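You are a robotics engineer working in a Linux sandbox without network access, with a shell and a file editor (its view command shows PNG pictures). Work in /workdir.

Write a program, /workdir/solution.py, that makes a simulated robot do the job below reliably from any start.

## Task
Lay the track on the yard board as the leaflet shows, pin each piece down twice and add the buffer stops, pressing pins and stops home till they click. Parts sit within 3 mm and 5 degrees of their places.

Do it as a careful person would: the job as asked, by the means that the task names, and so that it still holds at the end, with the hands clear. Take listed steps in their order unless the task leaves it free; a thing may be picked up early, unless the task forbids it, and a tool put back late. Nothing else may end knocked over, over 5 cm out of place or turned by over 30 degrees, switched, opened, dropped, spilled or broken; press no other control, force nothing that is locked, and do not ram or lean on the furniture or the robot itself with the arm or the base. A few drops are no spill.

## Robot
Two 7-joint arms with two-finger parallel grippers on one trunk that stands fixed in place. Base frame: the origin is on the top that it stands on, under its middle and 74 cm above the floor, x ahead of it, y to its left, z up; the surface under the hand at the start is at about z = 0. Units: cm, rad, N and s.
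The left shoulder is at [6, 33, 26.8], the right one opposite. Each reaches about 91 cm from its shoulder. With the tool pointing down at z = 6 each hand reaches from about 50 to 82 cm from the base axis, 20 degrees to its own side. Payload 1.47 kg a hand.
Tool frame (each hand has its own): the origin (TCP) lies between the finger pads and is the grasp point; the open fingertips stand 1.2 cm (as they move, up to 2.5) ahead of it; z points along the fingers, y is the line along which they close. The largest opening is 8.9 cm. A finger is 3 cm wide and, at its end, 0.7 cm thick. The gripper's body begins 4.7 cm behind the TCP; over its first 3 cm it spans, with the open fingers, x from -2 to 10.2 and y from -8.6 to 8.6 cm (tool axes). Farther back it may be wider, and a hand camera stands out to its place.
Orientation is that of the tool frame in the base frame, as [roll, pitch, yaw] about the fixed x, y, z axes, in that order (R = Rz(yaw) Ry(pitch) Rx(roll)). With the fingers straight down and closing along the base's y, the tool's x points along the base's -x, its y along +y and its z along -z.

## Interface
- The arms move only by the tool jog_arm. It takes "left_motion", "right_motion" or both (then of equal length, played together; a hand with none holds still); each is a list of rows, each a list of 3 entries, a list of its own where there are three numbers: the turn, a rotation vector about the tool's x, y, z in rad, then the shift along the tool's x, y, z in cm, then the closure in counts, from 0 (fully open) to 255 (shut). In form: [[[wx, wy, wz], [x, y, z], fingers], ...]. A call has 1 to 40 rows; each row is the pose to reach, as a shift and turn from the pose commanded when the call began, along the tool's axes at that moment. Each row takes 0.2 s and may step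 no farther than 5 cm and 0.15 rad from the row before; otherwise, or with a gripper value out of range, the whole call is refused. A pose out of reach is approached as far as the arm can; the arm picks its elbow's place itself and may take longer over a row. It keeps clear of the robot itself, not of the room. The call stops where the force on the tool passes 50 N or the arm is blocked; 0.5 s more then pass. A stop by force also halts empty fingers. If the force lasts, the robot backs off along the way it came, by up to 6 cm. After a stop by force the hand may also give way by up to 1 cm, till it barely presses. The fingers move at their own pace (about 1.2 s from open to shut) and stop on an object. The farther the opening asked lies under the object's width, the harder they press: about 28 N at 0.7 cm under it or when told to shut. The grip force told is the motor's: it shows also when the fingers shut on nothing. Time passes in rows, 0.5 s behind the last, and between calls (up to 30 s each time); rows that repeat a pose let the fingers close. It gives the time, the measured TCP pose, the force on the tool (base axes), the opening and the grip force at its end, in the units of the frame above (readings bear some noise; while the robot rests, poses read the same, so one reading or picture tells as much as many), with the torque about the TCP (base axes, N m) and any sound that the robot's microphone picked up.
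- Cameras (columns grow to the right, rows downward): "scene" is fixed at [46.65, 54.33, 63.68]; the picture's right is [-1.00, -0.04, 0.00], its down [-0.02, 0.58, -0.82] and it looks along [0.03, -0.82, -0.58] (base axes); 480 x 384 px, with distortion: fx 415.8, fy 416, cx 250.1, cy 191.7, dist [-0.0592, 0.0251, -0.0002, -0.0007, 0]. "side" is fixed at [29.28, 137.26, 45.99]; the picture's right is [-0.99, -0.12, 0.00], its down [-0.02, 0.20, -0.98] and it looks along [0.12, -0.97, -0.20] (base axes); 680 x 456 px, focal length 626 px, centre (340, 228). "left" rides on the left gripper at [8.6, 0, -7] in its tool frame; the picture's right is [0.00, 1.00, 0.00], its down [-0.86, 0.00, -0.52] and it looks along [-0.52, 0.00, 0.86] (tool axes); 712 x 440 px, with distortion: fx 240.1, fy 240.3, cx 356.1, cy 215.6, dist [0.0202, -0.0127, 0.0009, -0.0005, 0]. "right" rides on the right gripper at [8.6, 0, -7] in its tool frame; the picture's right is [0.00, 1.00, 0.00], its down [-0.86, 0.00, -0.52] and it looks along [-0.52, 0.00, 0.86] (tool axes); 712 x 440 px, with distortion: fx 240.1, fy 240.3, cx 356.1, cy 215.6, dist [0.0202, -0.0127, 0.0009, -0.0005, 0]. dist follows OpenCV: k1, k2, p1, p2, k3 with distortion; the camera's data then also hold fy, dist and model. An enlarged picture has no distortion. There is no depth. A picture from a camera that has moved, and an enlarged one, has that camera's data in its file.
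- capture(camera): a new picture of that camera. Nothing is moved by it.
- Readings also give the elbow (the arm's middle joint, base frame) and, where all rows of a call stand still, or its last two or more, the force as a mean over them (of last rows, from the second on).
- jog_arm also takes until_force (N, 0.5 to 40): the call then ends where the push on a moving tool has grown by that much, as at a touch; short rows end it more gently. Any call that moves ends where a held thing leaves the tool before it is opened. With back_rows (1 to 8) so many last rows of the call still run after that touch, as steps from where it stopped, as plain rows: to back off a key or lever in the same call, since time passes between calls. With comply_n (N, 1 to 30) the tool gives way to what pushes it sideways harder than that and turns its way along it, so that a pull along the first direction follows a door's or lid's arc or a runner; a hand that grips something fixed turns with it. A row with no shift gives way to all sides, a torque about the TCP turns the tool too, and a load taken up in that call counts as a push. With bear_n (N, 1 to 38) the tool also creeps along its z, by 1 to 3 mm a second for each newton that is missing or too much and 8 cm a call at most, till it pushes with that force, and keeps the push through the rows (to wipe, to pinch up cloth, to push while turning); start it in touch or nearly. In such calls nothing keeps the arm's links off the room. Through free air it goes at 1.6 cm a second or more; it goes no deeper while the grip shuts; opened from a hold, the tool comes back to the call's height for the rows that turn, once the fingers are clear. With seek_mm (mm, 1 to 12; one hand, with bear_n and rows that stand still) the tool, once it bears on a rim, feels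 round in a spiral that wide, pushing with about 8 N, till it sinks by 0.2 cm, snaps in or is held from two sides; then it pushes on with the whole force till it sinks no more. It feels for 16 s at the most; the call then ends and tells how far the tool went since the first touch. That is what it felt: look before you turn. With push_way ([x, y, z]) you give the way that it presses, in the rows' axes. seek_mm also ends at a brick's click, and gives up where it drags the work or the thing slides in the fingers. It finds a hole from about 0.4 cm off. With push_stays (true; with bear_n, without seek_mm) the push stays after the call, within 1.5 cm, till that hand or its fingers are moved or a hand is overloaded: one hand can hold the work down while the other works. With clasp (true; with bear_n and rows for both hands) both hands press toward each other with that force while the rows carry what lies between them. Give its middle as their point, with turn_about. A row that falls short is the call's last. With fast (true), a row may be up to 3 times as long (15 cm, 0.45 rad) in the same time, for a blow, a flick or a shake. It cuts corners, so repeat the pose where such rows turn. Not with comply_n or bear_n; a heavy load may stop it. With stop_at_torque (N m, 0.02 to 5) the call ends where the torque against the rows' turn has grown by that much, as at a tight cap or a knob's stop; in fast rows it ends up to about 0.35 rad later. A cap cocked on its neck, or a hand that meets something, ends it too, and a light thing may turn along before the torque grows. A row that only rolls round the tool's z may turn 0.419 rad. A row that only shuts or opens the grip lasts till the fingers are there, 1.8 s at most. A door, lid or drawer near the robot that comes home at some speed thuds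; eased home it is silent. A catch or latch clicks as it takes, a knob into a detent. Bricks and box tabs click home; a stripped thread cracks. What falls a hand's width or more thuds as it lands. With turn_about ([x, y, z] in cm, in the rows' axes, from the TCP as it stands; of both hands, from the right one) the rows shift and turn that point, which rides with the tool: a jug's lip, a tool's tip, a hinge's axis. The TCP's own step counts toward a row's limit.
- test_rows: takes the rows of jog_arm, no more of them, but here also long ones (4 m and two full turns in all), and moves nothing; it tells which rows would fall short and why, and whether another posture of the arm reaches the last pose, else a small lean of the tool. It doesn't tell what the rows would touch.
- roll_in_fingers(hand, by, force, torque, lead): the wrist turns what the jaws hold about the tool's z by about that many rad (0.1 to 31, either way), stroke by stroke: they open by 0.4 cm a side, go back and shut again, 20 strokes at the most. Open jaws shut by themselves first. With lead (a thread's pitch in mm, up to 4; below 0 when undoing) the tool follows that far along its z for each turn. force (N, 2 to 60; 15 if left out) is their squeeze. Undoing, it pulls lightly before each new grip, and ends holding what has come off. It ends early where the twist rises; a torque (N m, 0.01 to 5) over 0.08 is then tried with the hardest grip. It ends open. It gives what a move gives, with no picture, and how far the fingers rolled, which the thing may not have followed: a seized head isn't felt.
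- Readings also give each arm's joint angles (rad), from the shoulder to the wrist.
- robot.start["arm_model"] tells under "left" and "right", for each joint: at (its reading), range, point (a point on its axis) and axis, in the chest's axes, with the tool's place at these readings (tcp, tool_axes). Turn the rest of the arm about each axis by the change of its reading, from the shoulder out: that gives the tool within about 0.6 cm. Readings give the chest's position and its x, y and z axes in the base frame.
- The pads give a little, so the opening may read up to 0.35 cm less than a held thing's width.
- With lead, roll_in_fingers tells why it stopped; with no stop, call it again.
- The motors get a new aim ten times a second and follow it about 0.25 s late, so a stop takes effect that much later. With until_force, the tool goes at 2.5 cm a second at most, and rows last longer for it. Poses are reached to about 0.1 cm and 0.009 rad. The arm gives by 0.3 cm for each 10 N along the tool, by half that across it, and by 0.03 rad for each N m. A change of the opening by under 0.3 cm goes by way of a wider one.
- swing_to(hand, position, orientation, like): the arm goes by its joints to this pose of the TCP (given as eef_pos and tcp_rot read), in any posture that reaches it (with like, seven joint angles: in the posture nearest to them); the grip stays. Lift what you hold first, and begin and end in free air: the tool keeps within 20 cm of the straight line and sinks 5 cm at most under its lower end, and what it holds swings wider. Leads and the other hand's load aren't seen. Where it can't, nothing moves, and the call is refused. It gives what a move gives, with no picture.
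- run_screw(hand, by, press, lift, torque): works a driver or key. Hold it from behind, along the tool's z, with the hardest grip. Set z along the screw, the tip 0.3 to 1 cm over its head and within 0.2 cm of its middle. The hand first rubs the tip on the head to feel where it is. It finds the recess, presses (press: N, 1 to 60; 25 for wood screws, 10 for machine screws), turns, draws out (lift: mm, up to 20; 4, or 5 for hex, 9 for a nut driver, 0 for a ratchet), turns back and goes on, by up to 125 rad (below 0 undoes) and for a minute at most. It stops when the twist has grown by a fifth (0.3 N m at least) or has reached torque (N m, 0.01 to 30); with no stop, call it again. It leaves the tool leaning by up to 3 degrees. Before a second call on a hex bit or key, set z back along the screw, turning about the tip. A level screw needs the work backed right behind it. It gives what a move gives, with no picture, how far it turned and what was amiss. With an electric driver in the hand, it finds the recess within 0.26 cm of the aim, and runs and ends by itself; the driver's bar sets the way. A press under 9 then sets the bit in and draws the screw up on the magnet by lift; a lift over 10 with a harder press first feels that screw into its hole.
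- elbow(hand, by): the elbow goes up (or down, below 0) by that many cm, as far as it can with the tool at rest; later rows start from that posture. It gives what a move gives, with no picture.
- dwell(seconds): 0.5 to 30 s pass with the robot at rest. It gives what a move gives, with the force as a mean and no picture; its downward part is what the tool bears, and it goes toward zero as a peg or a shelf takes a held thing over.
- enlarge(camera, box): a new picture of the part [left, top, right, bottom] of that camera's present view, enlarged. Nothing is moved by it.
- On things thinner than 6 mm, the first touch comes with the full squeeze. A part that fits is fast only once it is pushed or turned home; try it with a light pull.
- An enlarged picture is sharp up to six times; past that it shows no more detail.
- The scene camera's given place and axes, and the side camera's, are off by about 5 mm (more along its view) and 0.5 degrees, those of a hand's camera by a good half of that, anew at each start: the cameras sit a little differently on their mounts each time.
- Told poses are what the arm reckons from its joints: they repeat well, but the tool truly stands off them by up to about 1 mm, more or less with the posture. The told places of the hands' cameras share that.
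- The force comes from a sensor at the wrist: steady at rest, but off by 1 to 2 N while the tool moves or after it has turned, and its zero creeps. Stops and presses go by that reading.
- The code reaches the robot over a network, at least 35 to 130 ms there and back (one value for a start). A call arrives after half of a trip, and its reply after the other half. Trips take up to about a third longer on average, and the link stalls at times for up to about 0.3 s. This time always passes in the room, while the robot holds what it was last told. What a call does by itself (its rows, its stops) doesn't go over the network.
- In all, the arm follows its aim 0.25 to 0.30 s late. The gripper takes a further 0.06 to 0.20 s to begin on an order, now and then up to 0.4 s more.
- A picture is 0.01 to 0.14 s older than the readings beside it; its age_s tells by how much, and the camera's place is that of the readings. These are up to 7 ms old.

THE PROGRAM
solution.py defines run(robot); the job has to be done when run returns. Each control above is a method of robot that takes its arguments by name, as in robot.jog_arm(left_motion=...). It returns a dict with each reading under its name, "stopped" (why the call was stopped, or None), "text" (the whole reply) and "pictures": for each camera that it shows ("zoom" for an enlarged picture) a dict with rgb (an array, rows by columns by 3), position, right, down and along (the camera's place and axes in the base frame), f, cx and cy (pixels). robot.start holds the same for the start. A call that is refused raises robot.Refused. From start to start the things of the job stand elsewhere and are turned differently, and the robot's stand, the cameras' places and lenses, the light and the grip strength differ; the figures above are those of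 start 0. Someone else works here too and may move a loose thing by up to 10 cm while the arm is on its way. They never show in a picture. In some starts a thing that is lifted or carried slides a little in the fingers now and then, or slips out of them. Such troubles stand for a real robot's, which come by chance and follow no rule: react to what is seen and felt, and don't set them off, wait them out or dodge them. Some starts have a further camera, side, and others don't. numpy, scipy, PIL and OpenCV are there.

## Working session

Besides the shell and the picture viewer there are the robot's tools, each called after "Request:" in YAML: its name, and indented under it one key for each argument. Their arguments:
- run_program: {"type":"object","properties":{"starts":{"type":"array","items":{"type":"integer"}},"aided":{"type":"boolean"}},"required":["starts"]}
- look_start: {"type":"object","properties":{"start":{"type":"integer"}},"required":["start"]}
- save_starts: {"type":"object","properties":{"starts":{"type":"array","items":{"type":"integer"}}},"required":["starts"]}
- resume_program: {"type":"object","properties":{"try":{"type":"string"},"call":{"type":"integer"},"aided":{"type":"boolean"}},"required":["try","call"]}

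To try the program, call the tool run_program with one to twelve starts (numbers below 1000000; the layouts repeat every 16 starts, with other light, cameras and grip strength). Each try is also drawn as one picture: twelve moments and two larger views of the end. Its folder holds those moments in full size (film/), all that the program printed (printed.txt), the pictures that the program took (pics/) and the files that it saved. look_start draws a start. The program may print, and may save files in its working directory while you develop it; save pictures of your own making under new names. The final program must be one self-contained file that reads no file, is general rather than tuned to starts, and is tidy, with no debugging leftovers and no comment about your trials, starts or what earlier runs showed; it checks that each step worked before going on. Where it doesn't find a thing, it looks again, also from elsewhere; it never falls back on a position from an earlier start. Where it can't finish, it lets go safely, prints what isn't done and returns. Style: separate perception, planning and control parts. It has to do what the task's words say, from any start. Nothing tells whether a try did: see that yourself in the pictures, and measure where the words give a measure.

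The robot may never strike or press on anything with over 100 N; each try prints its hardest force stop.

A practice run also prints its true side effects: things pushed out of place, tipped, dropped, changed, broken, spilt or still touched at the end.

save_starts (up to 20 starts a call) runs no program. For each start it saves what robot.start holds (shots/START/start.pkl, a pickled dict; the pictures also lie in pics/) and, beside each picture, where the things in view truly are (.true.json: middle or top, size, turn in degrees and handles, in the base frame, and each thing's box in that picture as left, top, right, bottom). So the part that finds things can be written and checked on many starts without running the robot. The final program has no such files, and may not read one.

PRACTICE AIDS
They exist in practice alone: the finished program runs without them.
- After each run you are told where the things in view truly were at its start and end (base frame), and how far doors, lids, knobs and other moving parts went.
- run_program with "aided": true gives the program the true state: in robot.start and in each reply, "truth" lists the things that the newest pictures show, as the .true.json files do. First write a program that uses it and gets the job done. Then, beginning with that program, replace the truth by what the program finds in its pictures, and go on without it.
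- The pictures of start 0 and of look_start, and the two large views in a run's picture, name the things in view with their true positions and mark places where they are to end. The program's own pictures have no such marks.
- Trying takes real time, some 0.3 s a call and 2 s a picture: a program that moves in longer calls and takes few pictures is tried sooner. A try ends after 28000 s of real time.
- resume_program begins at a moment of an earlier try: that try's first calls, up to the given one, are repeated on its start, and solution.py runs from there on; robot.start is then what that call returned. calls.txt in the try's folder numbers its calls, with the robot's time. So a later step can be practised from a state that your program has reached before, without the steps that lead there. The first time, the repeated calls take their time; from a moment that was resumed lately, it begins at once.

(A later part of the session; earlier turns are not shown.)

Request:
run_program:
  starts: [65,66,67,69,70,71,72,73,75,76,77,79]
  aided: true

```text
start 65: the program ran to its end; ended at 1337 s after 1032 calls; force stops 0; side effects: none; picture: runs/034_start65/film.png
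truly, at the start (base frame, cm): yard board middle [36.8, -31.1, 1.6], turned 135.0 degrees; ballasted track point middle [41.2, -10.3, 1.8], turned 135.0 degrees; ballasted straight track middle [74.7, -36.7, 1.8], turned 132.0 degrees; ballasted straight track middle [61.6, -22.4, 1.8], turned 132.0 degrees; ballasted curved track middle [56.4, -27.1, 1.8], turned 132.0 degrees; ballasted straight track middle [69.5, -41.4, 1.8], turned 132.0 degrees; push pin middle [37.8, -14.7, 1.2], turned 155.0 degrees; push pin middle [19.9, 14.6, 0.6], turned 79.0 degrees; push pin middle [49.1, -6.3, 0.6], turned -122.0 degrees; push pin middle [16.0, 11.5, 0.6], turned 109.0 degrees; push pin middle [44.8, -2.2, 0.6], turned -121.0 degrees; push pin middle [24.5, 14.4, 1.2], turned -38.0 degrees; push pin middle [19.4, 18.9, 0.6], turned 164.0 degrees; push pin middle [42.0, 1.7, 1.6], turned 152.0 degrees; push pin middle [10.1, 0.7, 0.6], turned -156.0 degrees; push pin middle [44.1, 0.9, 0.6], turned 167.0 degrees
truly, at the end (base frame, cm): yard board middle [36.5, -31.1, 1.6], turned 135.0 degrees; ballasted track point middle [50.3, -42.2, 2.6], turned 135.0 degrees; ballasted straight track middle [23.1, -22.4, 2.6], turned -45.0 degrees; ballasted straight track middle [39.7, -29.5, 2.6], turned 136.0 degrees; ballasted curved track middle [35.9, -33.4, 2.6], turned 146.0 degrees; ballasted straight track middle [27.8, -17.7, 2.6], turned 135.0 degrees; push pin middle [55.8, -45.5, 3.1], turned 79.0 degrees; push pin middle [43.9, -33.7, 3.1], turned 100.0 degrees; push pin middle [23.6, -13.5, 3.1], turned -43.0 degrees; push pin middle [30.9, -30.0, 3.1], turned -23.0 degrees; push pin middle [35.5, -25.3, 3.1], turned 46.0 degrees; push pin middle [47.4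, -37.1, 3.1], turned 75.0 degrees; push pin middle [27.3, -26.6, 3.1], turned 14.0 degrees; push pin middle [41.0, -36.7, 3.1], turned 160.0 degrees; push pin middle [32.0, -21.8, 3.1], turned 10.0 degrees; push pin middle [18.9, -18.2, 3.1], turned 14.0 degrees
Giving up: the stop does not go into its place
Not done: 1 x stop
808 calls 19 troubles

start 66: the program ran to its end; ended at 1058 s after 679 calls; force stops 0; side effects: none; picture: runs/034_start66/film.png
truly, at the start (base frame, cm): yard board middle [47.4, -41.7, 1.6], turned 135.0 degrees; ballasted track point middle [51.8, -20.9, 1.8], turned 135.0 degrees; ballasted straight track middle [84.7, -49.0, 1.8], turned 137.0 degrees; ballasted straight track middle [70.7, -35.6, 1.8], turned 137.0 degrees; ballasted curved track middle [65.8, -40.7, 1.8], turned 137.0 degrees; ballasted straight track middle [79.9, -54.0, 1.8], turned 137.0 degrees; push pin middle [32.9, 8.7, 0.6], turned -14.0 degrees; push pin middle [15.0, -5.8, 0.6], turned -120.0 degrees; push pin middle [54.5, -10.7, 0.6], turned -3.0 degrees; push pin middle [20.0, -19.9, 0.6], turned -101.0 degrees; push pin middle [25.8, -12.8, 0.6], turned -117.0 degrees; push pin middle [28.1, -9.7, 0.6], turned -167.0 degrees; push pin middle [59.4, -20.3, 1.2], turned 56.0 degrees; push pin middle [61.5, -27.3, 0.6], turned -117.0 degrees; push pin middle [28.5, 6.0, 0.6], turned -114.0 degrees; push pin middle [21.6, -9.4, 0.6], turned -65.0 degrees
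truly, at the end (base frame, cm): yard board middle [47.3, -41.7, 1.6], turned 135.0 degrees; ballasted track point middle [61.0, -52.8, 2.6], turned 135.0 degrees; ballasted straight track middle [33.8, -33.0, 2.6], turned -45.0 degrees; ballasted straight track middle [50.5, -40.0, 2.6], turned 135.0 degrees; ballasted curved track middle [46.6, -44.0, 2.6], turned 146.0 degrees; ballasted straight track middle [38.6, -28.2, 2.6], turned -44.0 degrees; push pin middle [58.1, -47.7, 3.1], turned 82.0 degrees; push pin middle [34.4, -24.1, 3.1], turned 9.0 degrees; push pin middle [41.6, -40.6, 3.1], turned 52.0 degrees; push pin middle [42.7, -32.4, 3.1], turned 22.0 degrees; push pin middle [66.5, -56.0, 3.1], turned 75.0 degrees; push pin middle [46.2, -35.9, 3.1], turned 73.0 degrees; push pin middle [38.0, -37.1, 3.1], turned -21.0 degrees; push pin middle [29.6, -28.8, 3.1], turned -19.0 degrees; push pin middle [54.6, -44.2, 3.1], turned 64.0 degrees; push pin middle [51.7, -47.3, 3.1], turned 79.0 degrees
Done.
679 calls 0 troubles

start 67: the program ran to its end; ended at 1090 s after 676 calls; force stops 0; side effects: none; picture: runs/034_start67/film.png
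truly, at the start (base frame, cm): yard board middle [43.9, -31.1, 1.6], turned 135.0 degrees; ballasted track point middle [48.2, -10.3, 1.8], turned 135.0 degrees; ballasted straight track middle [82.6, -37.2, 1.8], turned 139.0 degrees; ballasted straight track middle [67.9, -24.6, 1.8], turned 139.0 degrees; ballasted curved track middle [63.3, -29.9, 1.8], turned 139.0 degrees; ballasted straight track middle [78.0, -42.5, 1.8], turned 139.0 degrees; push pin middle [19.6, 1.0, 0.6], turned -175.0 degrees; push pin middle [31.6, 7.5, 1.2], turned 44.0 degrees; push pin middle [25.5, 0.2, 0.6], turned 91.0 degrees; push pin middle [42.0, 10.2, 0.6], turned 150.0 degrees; push pin middle [16.8, 9.7, 0.6], turned 156.0 degrees; push pin middle [60.0, -6.6, 0.6], turned 113.0 degrees; push pin middle [30.8, 12.0, 1.2], turned 118.0 degrees; push pin middle [16.2, -8.5, 0.6], turned -136.0 degrees; push pin middle [19.6, 12.2, 0.6], turned 3.0 degrees; push pin middle [37.7, 2.8, 1.2], turned -172.0 degrees
truly, at the end (base frame, cm): yard board middle [43.4, -31.3, 1.6], turned 136.0 degrees; ballasted track point middle [57.3, -42.2, 2.6], turned 136.0 degrees; ballasted straight track middle [29.9, -22.7, 2.6], turned -44.0 degrees; ballasted straight track middle [46.6, -29.6, 2.6], turned 136.0 degrees; ballasted curved track middle [42.8, -33.5, 2.6], turned 147.0 degrees; ballasted straight track middle [34.5, -17.9, 2.6], turned 136.0 degrees; push pin middle [38.8, -22.0, 3.1], turned 17.0 degrees; push pin middle [25.7, -18.6, 3.2], turned 12.0 degrees; push pin middle [42.3, -25.5, 3.1], turned 46.0 degrees; push pin middle [62.8, -45.4, 3.1], turned -162.0 degrees; push pin middle [47.9, -36.8, 3.1], turned -18.0 degrees; push pin middle [50.8, -33.7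, 3.1], turned -167.0 degrees; push pin middle [34.1, -26.8, 3.1], turned 17.0 degrees; push pin middle [54.4, -37.1, 3.1], turned 79.0 degrees; push pin middle [30.3, -13.8, 3.1], turned 46.0 degrees; push pin middle [37.8, -30.2, 3.1], turned -17.0 degrees
Done.
676 calls 0 troubles

start 69: the program ran to its end; ended at 1209 s after 741 calls; force stops 0; side effects: none; picture: runs/034_start69/film.png
truly, at the start (base frame, cm): yard board middle [47.4, -41.7, 1.6], turned 135.0 degrees; ballasted track point middle [51.8, -20.9, 1.8], turned 135.0 degrees; ballasted straight track middle [85.3, -47.9, 1.8], turned 132.0 degrees; ballasted straight track middle [72.3, -33.5, 1.8], turned 132.0 degrees; ballasted curved track middle [67.1, -38.2, 1.8], turned 132.0 degrees; ballasted straight track middle [80.1, -52.6, 1.8], turned 132.0 degrees; push pin middle [44.5, -25.5, 0.6], turned 59.0 degrees; push pin middle [32.7, 3.7, 0.6], turned -16.0 degrees; push pin middle [42.8, 1.7, 0.6], turned 16.0 degrees; push pin middle [50.8, -27.8, 1.2], turned -161.0 degrees; push pin middle [27.5, -13.6, 0.6], turned 144.0 degrees; push pin middle [52.9, -7.2, 0.6], turned -120.0 degrees; push pin middle [36.9, -3.3, 1.2], turned 45.0 degrees; push pin middle [41.1, -20.0, 0.7], turned -46.0 degrees; push pin middle [37.1, -13.4, 2.5], turned 153.0 degrees; push pin middle [20.3, -9.5, 0.6], turned 104.0 degrees
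truly, at the end (base frame, cm): yard board middle [47.2, -41.8, 1.6], turned 135.0 degrees; ballasted track point middle [60.9, -52.9, 2.6], turned 135.0 degrees; ballasted straight track middle [33.7, -33.1, 2.6], turned -45.0 degrees; ballasted straight track middle [50.3, -40.1, 2.6], turned 135.0 degrees; ballasted curved track middle [46.6, -44.1, 2.6], turned 147.0 degrees; ballasted straight track middle [38.4, -28.4, 2.6], turned -45.0 degrees; push pin middle [37.9, -37.2, 3.1], turned -162.0 degrees; push pin middle [42.6, -32.5, 3.1], turned 38.0 degrees; push pin middle [46.1, -36.0, 3.1], turned 81.0 degrees; push pin middle [51.6, -47.4, 3.1], turned 81.0 degrees; push pin middle [58.1, -47.7, 3.1], turned 76.0 degrees; push pin middle [66.5, -56.0, 3.1], turned 81.0 degrees; push pin middle [34.2, -24.2, 3.1], turned 8.0 degrees; push pin middle [41.5, -40.7, 3.1], turned 49.0 degrees; push pin middle [29.5, -28.9, 3.1], turned -17.0 degrees; push pin middle [54.6, -44.3, 3.1], turned 78.0 degrees
Done.
741 calls 0 troubles

start 70: the program ran to its end; ended at 964 s after 648 calls; force stops 0; side effects: none; picture: runs/034_start70/film.png
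truly, at the start (base frame, cm): yard board middle [43.9, -31.1, 1.6], turned 135.0 degrees; ballasted track point middle [48.2, -10.3, 1.8], turned 135.0 degrees; ballasted straight track middle [80.5, -37.7, 1.8], turned 133.0 degrees; ballasted straight track middle [67.1, -23.7, 1.8], turned 133.0 degrees; ballasted curved track middle [62.1, -28.5, 1.8], turned 133.0 degrees; ballasted straight track middle [75.4, -42.6, 1.8], turned 133.0 degrees; push pin middle [54.8, -1.5, 0.6], turned -144.0 degrees; push pin middle [27.9, -1.7, 0.6], turned -154.0 degrees; push pin middle [39.6, 0.8, 1.2], turned 71.0 degrees; push pin middle [17.6, 7.4, 0.6], turned 24.0 degrees; push pin middle [22.1, -4.6, 0.6], turned 178.0 degrees; push pin middle [35.9, 8.4, 1.7], turned -107.0 degrees; push pin middle [33.1, 6.5, 1.2], turned 41.0 degrees; push pin middle [55.9, -8.0, 1.2], turned -23.0 degrees; push pin middle [44.2, 9.1, 0.6], turned -123.0 degrees; push pin middle [27.8, 15.3, 0.6], turned 118.0 degrees
truly, at the end (base frame, cm): yard board middle [43.5, -31.2, 1.6], turned 136.0 degrees; ballasted track point middle [57.3, -42.2, 2.6], turned 136.0 degrees; ballasted straight track middle [29.9, -22.6, 2.6], turned -44.0 degrees; ballasted straight track middle [46.5, -29.5, 2.6], turned 136.0 degrees; ballasted curved track middle [42.8, -33.5, 2.6], turned 147.0 degrees; ballasted straight track middle [34.6, -17.9, 2.6], turned 136.0 degrees; push pin middle [50.8, -33.6, 3.1], turned 107.0 degrees; push pin middle [48.0, -36.7, 3.1], turned 75.0 degrees; push pin middle [34.2, -26.7, 3.1], turned -23.0 degrees; push pin middle [30.4, -13.7, 3.1], turned 48.0 degrees; push pin middle [42.4, -25.4, 3.1], turned -18.0 degrees; push pin middle [38.8, -22.0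, 3.1], turned 14.0 degrees; push pin middle [25.7, -18.5, 3.1], turned -18.0 degrees; push pin middle [62.8, -45.3, 3.1], turned 69.0 degrees; push pin middle [54.4, -37.1, 3.1], turned 82.0 degrees; push pin middle [37.8, -30.2, 3.1], turned -23.0 degrees
Done.
648 calls 0 troubles

start 71: the program ran to its end; ended at 1125 s after 724 calls; force stops 0; side effects: none; picture: runs/034_start71/film.png
truly, at the start (base frame, cm): yard board middle [47.4, -41.7, 1.6], turned 135.0 degrees; ballasted track point middle [51.8, -20.9, 1.8], turned 135.0 degrees; ballasted straight track middle [84.5, -49.2, 1.8], turned 131.0 degrees; ballasted straight track middle [71.9, -34.4, 1.8], turned 131.0 degrees; ballasted curved track middle [66.6, -39.0, 1.8], turned 131.0 degrees; ballasted straight track middle [79.2, -53.7, 1.8], turned 131.0 degrees; push pin middle [35.5, -15.4, 0.6], turned 30.0 degrees; push pin middle [60.6, -19.8, 1.2], turned -53.0 degrees; push pin middle [31.9, -13.3, 0.6], turned -135.0 degrees; push pin middle [47.4, -23.9, 1.2], turned 90.0 degrees; push pin middle [16.2, 0.1, 0.6], turned -127.0 degrees; push pin middle [18.9, -15.1, 0.6], turned 64.0 degrees; push pin middle [26.9, -3.5, 0.6], turned -122.0 degrees; push pin middle [48.4, -6.6, 0.6], turned 142.0 degrees; push pin middle [26.5, -14.9, 0.6], turned -20.0 degrees; push pin middle [14.2, -10.6, 0.6], turned -86.0 degrees
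truly, at the end (base frame, cm): yard board middle [47.3, -41.7, 1.6], turned 135.0 degrees; ballasted track point middle [61.0, -52.9, 2.6], turned 135.0 degrees; ballasted straight track middle [33.8, -33.0, 2.6], turned -45.0 degrees; ballasted straight track middle [50.4, -40.1, 2.6], turned 135.0 degrees; ballasted curved track middle [46.6, -44.0, 2.6], turned 147.0 degrees; ballasted straight track middle [38.6, -28.3, 2.6], turned -45.0 degrees; push pin middle [35.5, -15.4, 0.6], turned 30.0 degrees; push pin middle [41.6, -40.6, 3.1], turned 49.0 degrees; push pin middle [51.7, -47.3, 3.1], turned 133.0 degrees; push pin middle [34.4, -24.1, 3.1], turned 2.0 degrees; push pin middle [66.5, -56.1, 3.1], turned 42.0 degrees; push pin middle [58.1, -47.7, 3.1], turned 60.0 degrees; push pin middle [42.8, -32.4, 3.1], turned 14.0 degrees; push pin middle [46.3, -35.9, 3.1], turned 30.0 degrees; push pin middle [54.6, -44.3, 3.1], turned 78.0 degrees; push pin middle [38.0, -37.2, 3.1], turned -73.0 degrees
Giving up: the pin does not go into its place
Not done: 1 x pin, 2 x stop
724 calls 17 troubles

start 72: the program ran to its end; ended at 1146 s after 726 calls; force stops 0; side effects: none; picture: runs/034_start72/film.png
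truly, at the start (base frame, cm): yard board middle [43.9, -31.1, 1.6], turned 135.0 degrees; ballasted track point middle [48.2, -10.3, 1.8], turned 135.0 degrees; ballasted straight track middle [81.2, -37.9, 1.8], turned 135.0 degrees; ballasted straight track middle [67.5, -24.2, 1.8], turned 135.0 degrees; ballasted curved track middle [62.5, -29.1, 1.8], turned 135.0 degrees; ballasted straight track middle [76.2, -42.8, 1.8], turned 135.0 degrees; push pin middle [50.2, -2.3, 1.2], turned -101.0 degrees; push pin middle [57.5, -17.2, 0.6], turned -47.0 degrees; push pin middle [16.5, 2.0, 0.6], turned -45.0 degrees; push pin middle [18.3, -11.1, 0.6], turned -29.0 degrees; push pin middle [10.9, -2.0, 0.6], turned 174.0 degrees; push pin middle [22.8, -1.0, 0.6], turned 24.0 degrees; push pin middle [43.7, 7.2, 0.6], turned 77.0 degrees; push pin middle [43.9, -13.7, 1.2], turned 166.0 degrees; push pin middle [37.7, 1.4, 1.2], turned 69.0 degrees; push pin middle [24.3, 11.7, 0.6], turned -22.0 degrees
truly, at the end (base frame, cm): yard board middle [43.6, -31.1, 1.6], turned 135.0 degrees; ballasted track point middle [57.4, -42.2, 2.6], turned 136.0 degrees; ballasted straight track middle [30.1, -22.4, 2.6], turned -44.0 degrees; ballasted straight track middle [46.8, -29.5, 2.6], turned 135.0 degrees; ballasted curved track middle [43.0, -33.4, 2.6], turned 147.0 degrees; ballasted straight track middle [34.8, -17.7, 2.6], turned 135.0 degrees; push pin middle [62.9, -45.4, 3.1], turned 116.0 degrees; push pin middle [34.3, -26.6, 3.1], turned -18.0 degrees; push pin middle [54.5, -37.1, 3.1], turned 107.0 degrees; push pin middle [48.1, -36.7, 3.1], turned 74.0 degrees; push pin middle [30.6, -13.5, 3.1], turned 6.0 degrees; push pin middle [39.1,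 -21.8, 3.1], turned 47.0 degrees; push pin middle [38.0, -30.0, 3.1], turned 15.0 degrees; push pin middle [51.0, -33.6, 3.1], turned 105.0 degrees; push pin middle [25.9, -18.3, 3.1], turned -76.0 degrees; push pin middle [42.6, -25.3, 3.1], turned 51.0 degrees
Done.
726 calls 1 troubles

start 73: the program ran to its end; ended at 1203 s after 762 calls; force stops 0; side effects: none; picture: runs/034_start73/film.png
truly, at the start (base frame, cm): yard board middle [47.4, -41.7, 1.6], turned 135.0 degrees; ballasted track point middle [51.8, -20.9, 1.8], turned 135.0 degrees; ballasted straight track middle [86.0, -47.5, 1.8], turned 140.0 degrees; ballasted straight track middle [71.2, -35.0, 1.8], turned 140.0 degrees; ballasted curved track middle [66.7, -40.3, 1.8], turned 140.0 degrees; ballasted straight track middle [81.5, -52.9, 1.8], turned 140.0 degrees; push pin middle [44.9, -0.6, 0.6], turned 0.0 degrees; push pin middle [62.6, -20.5, 0.6], turned 54.0 degrees; push pin middle [49.5, -10.0, 1.2], turned 47.0 degrees; push pin middle [53.0, -30.5, 1.2], turned -153.0 degrees; push pin middle [13.1, -0.3, 0.6], turned 133.0 degrees; push pin middle [37.0, -0.4, 1.7], turned 66.0 degrees; push pin middle [43.6, -11.3, 1.2], turned 63.0 degrees; push pin middle [23.1, 5.0, 0.6], turned 47.0 degrees; push pin middle [27.7, -15.9, 0.6], turned 75.0 degrees; push pin middle [26.1, -14.0, 0.6], turned -129.0 degrees
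truly, at the end (base frame, cm): yard board middle [47.2, -41.7, 1.6], turned 135.0 degrees; ballasted track point middle [61.0, -52.8, 2.6], turned 135.0 degrees; ballasted straight track middle [33.7, -33.0, 2.6], turned -45.0 degrees; ballasted straight track middle [50.4, -40.1, 2.6], turned 135.0 degrees; ballasted curved track middle [46.6, -44.0, 2.6], turned 147.0 degrees; ballasted straight track middle [38.5, -28.3, 2.6], turned -45.0 degrees; push pin middle [66.5, -56.0, 3.1], turned 44.0 degrees; push pin middle [41.6, -40.6, 3.1], turned -21.0 degrees; push pin middle [54.6, -44.2, 3.1], turned 49.0 degrees; push pin middle [51.7, -47.3, 3.1], turned 100.0 degrees; push pin middle [34.3, -24.1, 3.1], turned 11.0 degrees; push pin middle [46.2, -35.9, 3.1], turned 80.0 degrees; push pin middle [38.0, -37.2, 3.1], turned -17.0 degrees; push pin middle [42.7, -32.4, 3.1], turned 46.0 degrees; push pin middle [29.6, -28.9, 3.1], turned 69.0 degrees; push pin middle [58.1, -47.7, 3.1], turned -104.0 degrees
Done.
762 calls 2 troubles

start 75: the program ran to its end; ended at 1378 s after 817 calls; force stops 0; side effects: none; picture: runs/034_start75/film.png
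truly, at the start (base frame, cm): yard board middle [47.4, -41.7, 1.6], turned 135.0 degrees; ballasted track point middle [51.8, -20.9, 1.8], turned 135.0 degrees; ballasted straight track middle [85.3, -48.8, 1.8], turned 132.0 degrees; ballasted straight track middle [72.4, -34.3, 1.8], turned 132.0 degrees; ballasted curved track middle [67.2, -38.9, 1.8], turned 132.0 degrees; ballasted straight track middle [80.1, -53.4, 1.8], turned 132.0 degrees; push pin middle [54.4, -15.6, 1.2], turned 147.0 degrees; push pin middle [52.3, -7.8, 0.6], turned -52.0 degrees; push pin middle [53.2, -29.8, 1.2], turned 45.0 degrees; push pin middle [42.1, -3.2, 1.2], turned -155.0 degrees; push pin middle [27.8, -11.0, 0.6], turned -32.0 degrees; push pin middle [45.7, -0.5, 0.6], turned 158.0 degrees; push pin middle [35.6, -4.4, 2.4], turned -159.0 degrees; push pin middle [18.5, -14.4, 0.6], turned -22.0 degrees; push pin middle [54.5, -10.3, 0.6], turned 132.0 degrees; push pin middle [43.1, 4.2, 0.6], turned -92.0 degrees
truly, at the end (base frame, cm): yard board middle [47.4, -41.7, 1.6], turned 135.0 degrees; ballasted track point middle [61.1, -52.8, 2.6], turned 135.0 degrees; ballasted straight track middle [33.9, -32.9, 2.6], turned -45.0 degrees; ballasted straight track middle [50.5, -40.0, 2.6], turned 135.0 degrees; ballasted curved track middle [46.7, -43.9, 2.6], turned 147.0 degrees; ballasted straight track middle [38.6, -28.2, 2.6], turned -45.0 degrees; push pin middle [66.5, -56.0, 3.1], turned 44.0 degrees; push pin middle [54.7, -44.2, 3.1], turned 73.0 degrees; push pin middle [42.8, -32.4, 3.1], turned 19.0 degrees; push pin middle [41.7, -40.5, 3.1], turned -29.0 degrees; push pin middle [38.1, -37.1, 3.1], turned 17.0 degrees; push pin middle [51.8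, -47.3, 3.1], turned 83.0 degrees; push pin middle [29.8, -28.7, 3.1], turned 17.0 degrees; push pin middle [46.3, -35.8, 3.1], turned 74.0 degrees; push pin middle [34.5, -24.0, 3.1], turned 47.0 degrees; push pin middle [58.2, -47.7, 3.1], turned 41.0 degrees
Done.
817 calls 3 troubles

start 76: the program ran to its end; ended at 1312 s after 779 calls; force stops 0; side effects: none; picture: runs/034_start76/film.png
truly, at the start (base frame, cm): yard board middle [47.4, -41.7, 1.6], turned 135.0 degrees; ballasted track point middle [51.8, -20.9, 1.8], turned 135.0 degrees; ballasted straight track middle [85.4, -48.5, 1.8], turned 131.0 degrees; ballasted straight track middle [72.7, -33.8, 1.8], turned 131.0 degrees; ballasted curved track middle [67.4, -38.4, 1.8], turned 131.0 degrees; ballasted straight track middle [80.2, -53.1, 1.8], turned 131.0 degrees; push pin middle [47.6, -2.1, 0.6], turned 67.0 degrees; push pin middle [45.7, 0.1, 0.6], turned -64.0 degrees; push pin middle [49.5, -28.1, 1.2], turned 53.0 degrees; push pin middle [30.2, -4.3, 2.5], turned 18.0 degrees; push pin middle [21.1, -4.6, 0.6], turned -48.0 degrees; push pin middle [24.7, 6.1, 0.6], turned -10.0 degrees; push pin middle [48.3, -24.7, 1.2], turned -31.0 degrees; push pin middle [36.6, -13.9, 2.5], turned -117.0 degrees; push pin middle [39.1, -0.5, 1.5], turned 135.0 degrees; push pin middle [39.9, -3.4, 1.2], turned -11.0 degrees
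truly, at the end (base frame, cm): yard board middle [47.3, -41.7, 1.6], turned 135.0 degrees; ballasted track point middle [61.0, -52.8, 2.6], turned 135.0 degrees; ballasted straight track middle [33.9, -32.9, 2.6], turned -45.0 degrees; ballasted straight track middle [50.5, -40.0, 2.6], turned 135.0 degrees; ballasted curved track middle [46.7, -44.0, 2.6], turned 146.0 degrees; ballasted straight track middle [38.6, -28.2, 2.6], turned -45.0 degrees; push pin middle [46.3, -35.9, 3.1], turned 106.0 degrees; push pin middle [54.6, -44.2, 3.1], turned 78.0 degrees; push pin middle [51.7, -47.3, 3.1], turned 73.0 degrees; push pin middle [38.1, -37.1, 3.1], turned -161.0 degrees; push pin middle [66.5, -56.0, 3.1], turned 75.0 degrees; push pin middle [58.1, -47.7, 3.1], turned 77.0 degrees; push pin middle [42.8, -32.4, 3.1], turned -17.0 degrees; push pin middle [29.7, -28.8, 3.1], turned 21.0 degrees; push pin middle [34.4, -24.1, 3.1], turned -169.0 degrees; push pin middle [41.6, -40.6, 3.1], turned 17.0 degrees
Done.
779 calls 0 troubles

start 77: the program ran to its end; ended at 1118 s after 733 calls; force stops 0; side effects: none; picture: runs/034_start77/film.png
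truly, at the start (base frame, cm): yard board middle [43.9, -31.1, 1.6], turned 135.0 degrees; ballasted track point middle [48.2, -10.3, 1.8], turned 135.0 degrees; ballasted straight track middle [81.2, -36.9, 1.8], turned 137.0 degrees; ballasted straight track middle [67.0, -23.6, 1.8], turned 137.0 degrees; ballasted curved track middle [62.3, -28.8, 1.8], turned 137.0 degrees; ballasted straight track middle [76.5, -42.0, 1.8], turned 137.0 degrees; push pin middle [36.6, 15.9, 0.6], turned -162.0 degrees; push pin middle [42.1, 7.5, 0.6], turned -141.0 degrees; push pin middle [55.2, -4.5, 0.6], turned -174.0 degrees; push pin middle [62.3, -8.0, 0.6], turned -12.0 degrees; push pin middle [26.8, 15.6, 0.6], turned -66.0 degrees; push pin middle [20.2, 1.0, 0.6], turned 94.0 degrees; push pin middle [35.4, 5.5, 1.2], turned 178.0 degrees; push pin middle [22.7, 9.2, 0.6], turned -23.0 degrees; push pin middle [24.0, 14.8, 0.6], turned 42.0 degrees; push pin middle [52.8, -2.8, 0.6], turned -62.0 degrees
truly, at the end (base frame, cm): yard board middle [43.6, -31.2, 1.6], turned 136.0 degrees; ballasted track point middle [57.4, -42.2, 2.6], turned 136.0 degrees; ballasted straight track middle [30.1, -22.6, 2.6], turned -45.0 degrees; ballasted straight track middle [46.7, -29.5, 2.6], turned 136.0 degrees; ballasted curved track middle [43.0, -33.5, 2.6], turned 147.0 degrees; ballasted straight track middle [34.7, -17.8, 2.6], turned 136.0 degrees; push pin middle [51.0, -33.7, 3.1], turned 74.0 degrees; push pin middle [30.6, -13.6, 3.1], turned 46.0 degrees; push pin middle [25.9, -18.4, 3.1], turned 15.0 degrees; push pin middle [62.9, -45.4, 3.1], turned 45.0 degrees; push pin middle [39.0, -21.9, 3.1], turned -82.0 degrees; push pin middle [48.1, -36.7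, 3.1], turned 72.0 degrees; push pin middle [34.3, -26.7, 3.1], turned -20.0 degrees; push pin middle [54.5, -37.1, 3.1], turned 106.0 degrees; push pin middle [42.5, -25.4, 3.1], turned 78.0 degrees; push pin middle [37.9, -30.1, 3.1], turned -22.0 degrees
Done.
729 calls 1 troubles

start 79: the program ran to its end; ended at 1173 s after 757 calls; force stops 0; side effects: none; picture: runs/034_start79/film.png
truly, at the start (base frame, cm): yard board middle [47.0, -41.6, 1.6], turned -43.0 degrees; ballasted track point middle [48.3, -17.4, 1.8], turned 135.0 degrees; ballasted straight track middle [82.4, -45.3, 1.8], turned 134.0 degrees; ballasted straight track middle [68.9, -31.3, 1.8], turned 134.0 degrees; ballasted curved track middle [63.9, -36.1, 1.8], turned 134.0 degrees; ballasted straight track middle [77.3, -50.1, 1.8], turned 134.0 degrees; push pin middle [24.9, -11.0, 0.6], turned 34.0 degrees; push pin middle [28.9, 12.6, 0.6], turned 64.0 degrees; push pin middle [32.0, 4.4, 1.2], turned -60.0 degrees; push pin middle [24.0, 9.6, 0.6], turned -60.0 degrees; push pin middle [16.4, -6.0, 0.6], turned 19.0 degrees; push pin middle [18.8, 0.9, 0.6], turned 33.0 degrees; push pin middle [53.2, -30.9, 0.6], turned -155.0 degrees; push pin middle [28.2, -14.2, 0.6], turned 76.0 degrees; push pin middle [37.9, 4.5, 0.6], turned 58.0 degrees; push pin middle [18.0, -14.3, 0.6], turned -85.0 degrees
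truly, at the end (base frame, cm): yard board middle [46.8, -41.7, 1.6], turned -43.0 degrees; ballasted track point middle [32.6, -31.1, 2.6], turned -43.0 degrees; ballasted straight track middle [60.5, -49.9, 2.6], turned 138.0 degrees; ballasted straight track middle [43.7, -43.4, 2.6], turned 137.0 degrees; ballasted curved track middle [47.2, -39.4, 2.6], turned -31.0 degrees; ballasted straight track middle [55.9, -54.8, 2.6], turned 137.0 degrees; push pin middle [39.3, -39.4, 3.1], turned -15.0 degrees; push pin middle [51.6, -50.8, 3.1], turned 76.0 degrees; push pin middle [52.5, -42.6, 3.1], turned 42.0 degrees; push pin middle [35.7, -36.1, 3.1], turned -17.0 degrees; push pin middle [42.1, -36.3, 3.1], turned 15.0 degrees; push pin middle [60.3, -58.8, 3.1], turned 84.0 degrees; push pin middle [56.2, -45.9, 3.1], turned 44.0 degrees; push pin middle [48.0, -47.5, 3.1], turned 78.0 degrees; push pin middle [64.9, -53.9, 3.1], turned 45.0 degrees; push pin middle [27.0, -28.1, 3.1], turned 2.0 degrees
Done.
757 calls 2 troubles
```

```bash
cd /workdir && ls && wc -l src/* && ./tb 034 | cut -c1-220 | head -80
```

```text
build.sh
chk.py
ed.py
exp
lg
lib.py
mont.py
pics
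rs.py
runs
sh.py
shots
show
solution.py
src
src_bak_ctx5
start0
tb
tr.py
util.py
v
   152 src/a_geom.py
   132 src/b_parts.py
    72 src/c0_view.py
   143 src/c1_calib.py
   247 src/c2_red.py
   100 src/c3_track.py
    96 src/c4_board.py
   181 src/c5_scene.py
    90 src/d0_kin.py
   186 src/d1_plan.py
   300 src/d2_grasp.py
   249 src/e0_hand.py
   157 src/e1_scout.py
   211 src/e2_handle.py
   230 src/f_job.py
  2546 total
== 034_start65 24 250 pick right hand lost straight; 294 pick pin has been moved; 319 find_held_pin pin does not sit well in fingers; 407 mv:(42.0,-3.9,0.6|159,0); 465 mv:(8.1,-26.3,0.6|13,0); 522 mv:(19.5,-26.8,0.9|0,90
== 034_start66 3 487 mv:(5.8,-23.6,1.2|11,0); 542 mv:(0.8,-19.7,0.6|-162,0); 628 mv:stop(24.9,-27.9,2.1|-113,1)
== 034_start67 3 443 mv:(28.8,-19.8,1.2|143,0); 492 mv:(39.4,-21.6,1.2|73,0); 546 mv:(35.2,-18.4,1.2|-1,0)
== 034_start69 5 374 mv:(33.8,-19.7,1.2|-0,0); 424 mv:(8.0,-12.5,1.2|154,0); 479 mv:(19.7,-10.0,0.6|-90,0); 531 mv:(14.2,-9.2,0.6|-166,0); 584 pull_from_cork  (27.2,-12.6,3.3|0,
== 034_start70 2 482 mv:(24.6,-19.7,1.2|25,0); 531 mv:(33.1,-18.8,1.2|-3,0)
== 034_start71 57 126 hand_over right hand lost pin; 334 mv:(24.2,-26.1,0.6|89,0); 385 mv:(42.3,-12.1,0.6|-166,0); 437 mv:(12.1,-12.8,1.2|46,0); 492 mv:(26.4,-9.7,0.6|-15,0); 492 clear_round  (26.4,-9.7,0.6|-15,0); 497 m
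== 034_start72 6 280 pick pin has been moved; 398 mv:(44.3,2.1,0.6|129,0); 484 mv:(26.4,-27.4,0.6|32,0); 538 mv:(0.1,-18.7,0.6|-93,0); 591 mv:(26.5,-19.0,1.2|24,0); 675 mv:stop(21.7,-28.3,1.4|83,80)
== 034_start73 7 287 pick pin has been moved; 416 mv:(53.4,-5.8,0.6|88,0); 471 mv:(4.6,-12.0,1.2|162,0); 524 mv:(3.4,-25.8,0.6|9,0); 578 mv:(23.4,-19.0,1.2|18,0); 629 mv:(36.9,-5.3,0.6|2,0); 719 attempt left hand lost st
== 034_start75 10 251 pick right hand lost straight; 325 mv:(31.6,-23.5,1.2|160,0); 350 pick left hand lost pin; 368 pick left hand lost pin; 413 mv:(3.5,-12.2,1.2|-1,0); 467 mv:(17.1,-27.9,0.6|87,0); 518 mv:(30.6,-28.4,
== 034_start76 4 413 mv:(7.2,-11.1,1.2|8,0); 470 mv:(31.7,-21.1,1.2|-56,0); 523 pull_from_cork  (38.4,-14.1,3.2|0,; 622 pull_from_cork  (27.2,-12.5,2.9|0,
== 034_start77 7 381 mv:(29.1,-26.1,0.6|174,0); 435 mv:(38.8,-6.5,0.6|49,0); 487 mv:(32.2,-20.4,1.2|133,0); 490 pick pin has been moved; 500 mv:(13.7,-25.6,0.9|-108,-23); 551 mv:(29.6,-21.8,1.2|135,0); 599 mv:(11.2,-27.2
== 034_start79 4 360 pick left hand lost pin; 518 mv:(3.5,-12.3,0.6|158,0); 572 mv:(37.6,-27.5,0.6|11,0); 648 attempt stop has slid in fingers
```

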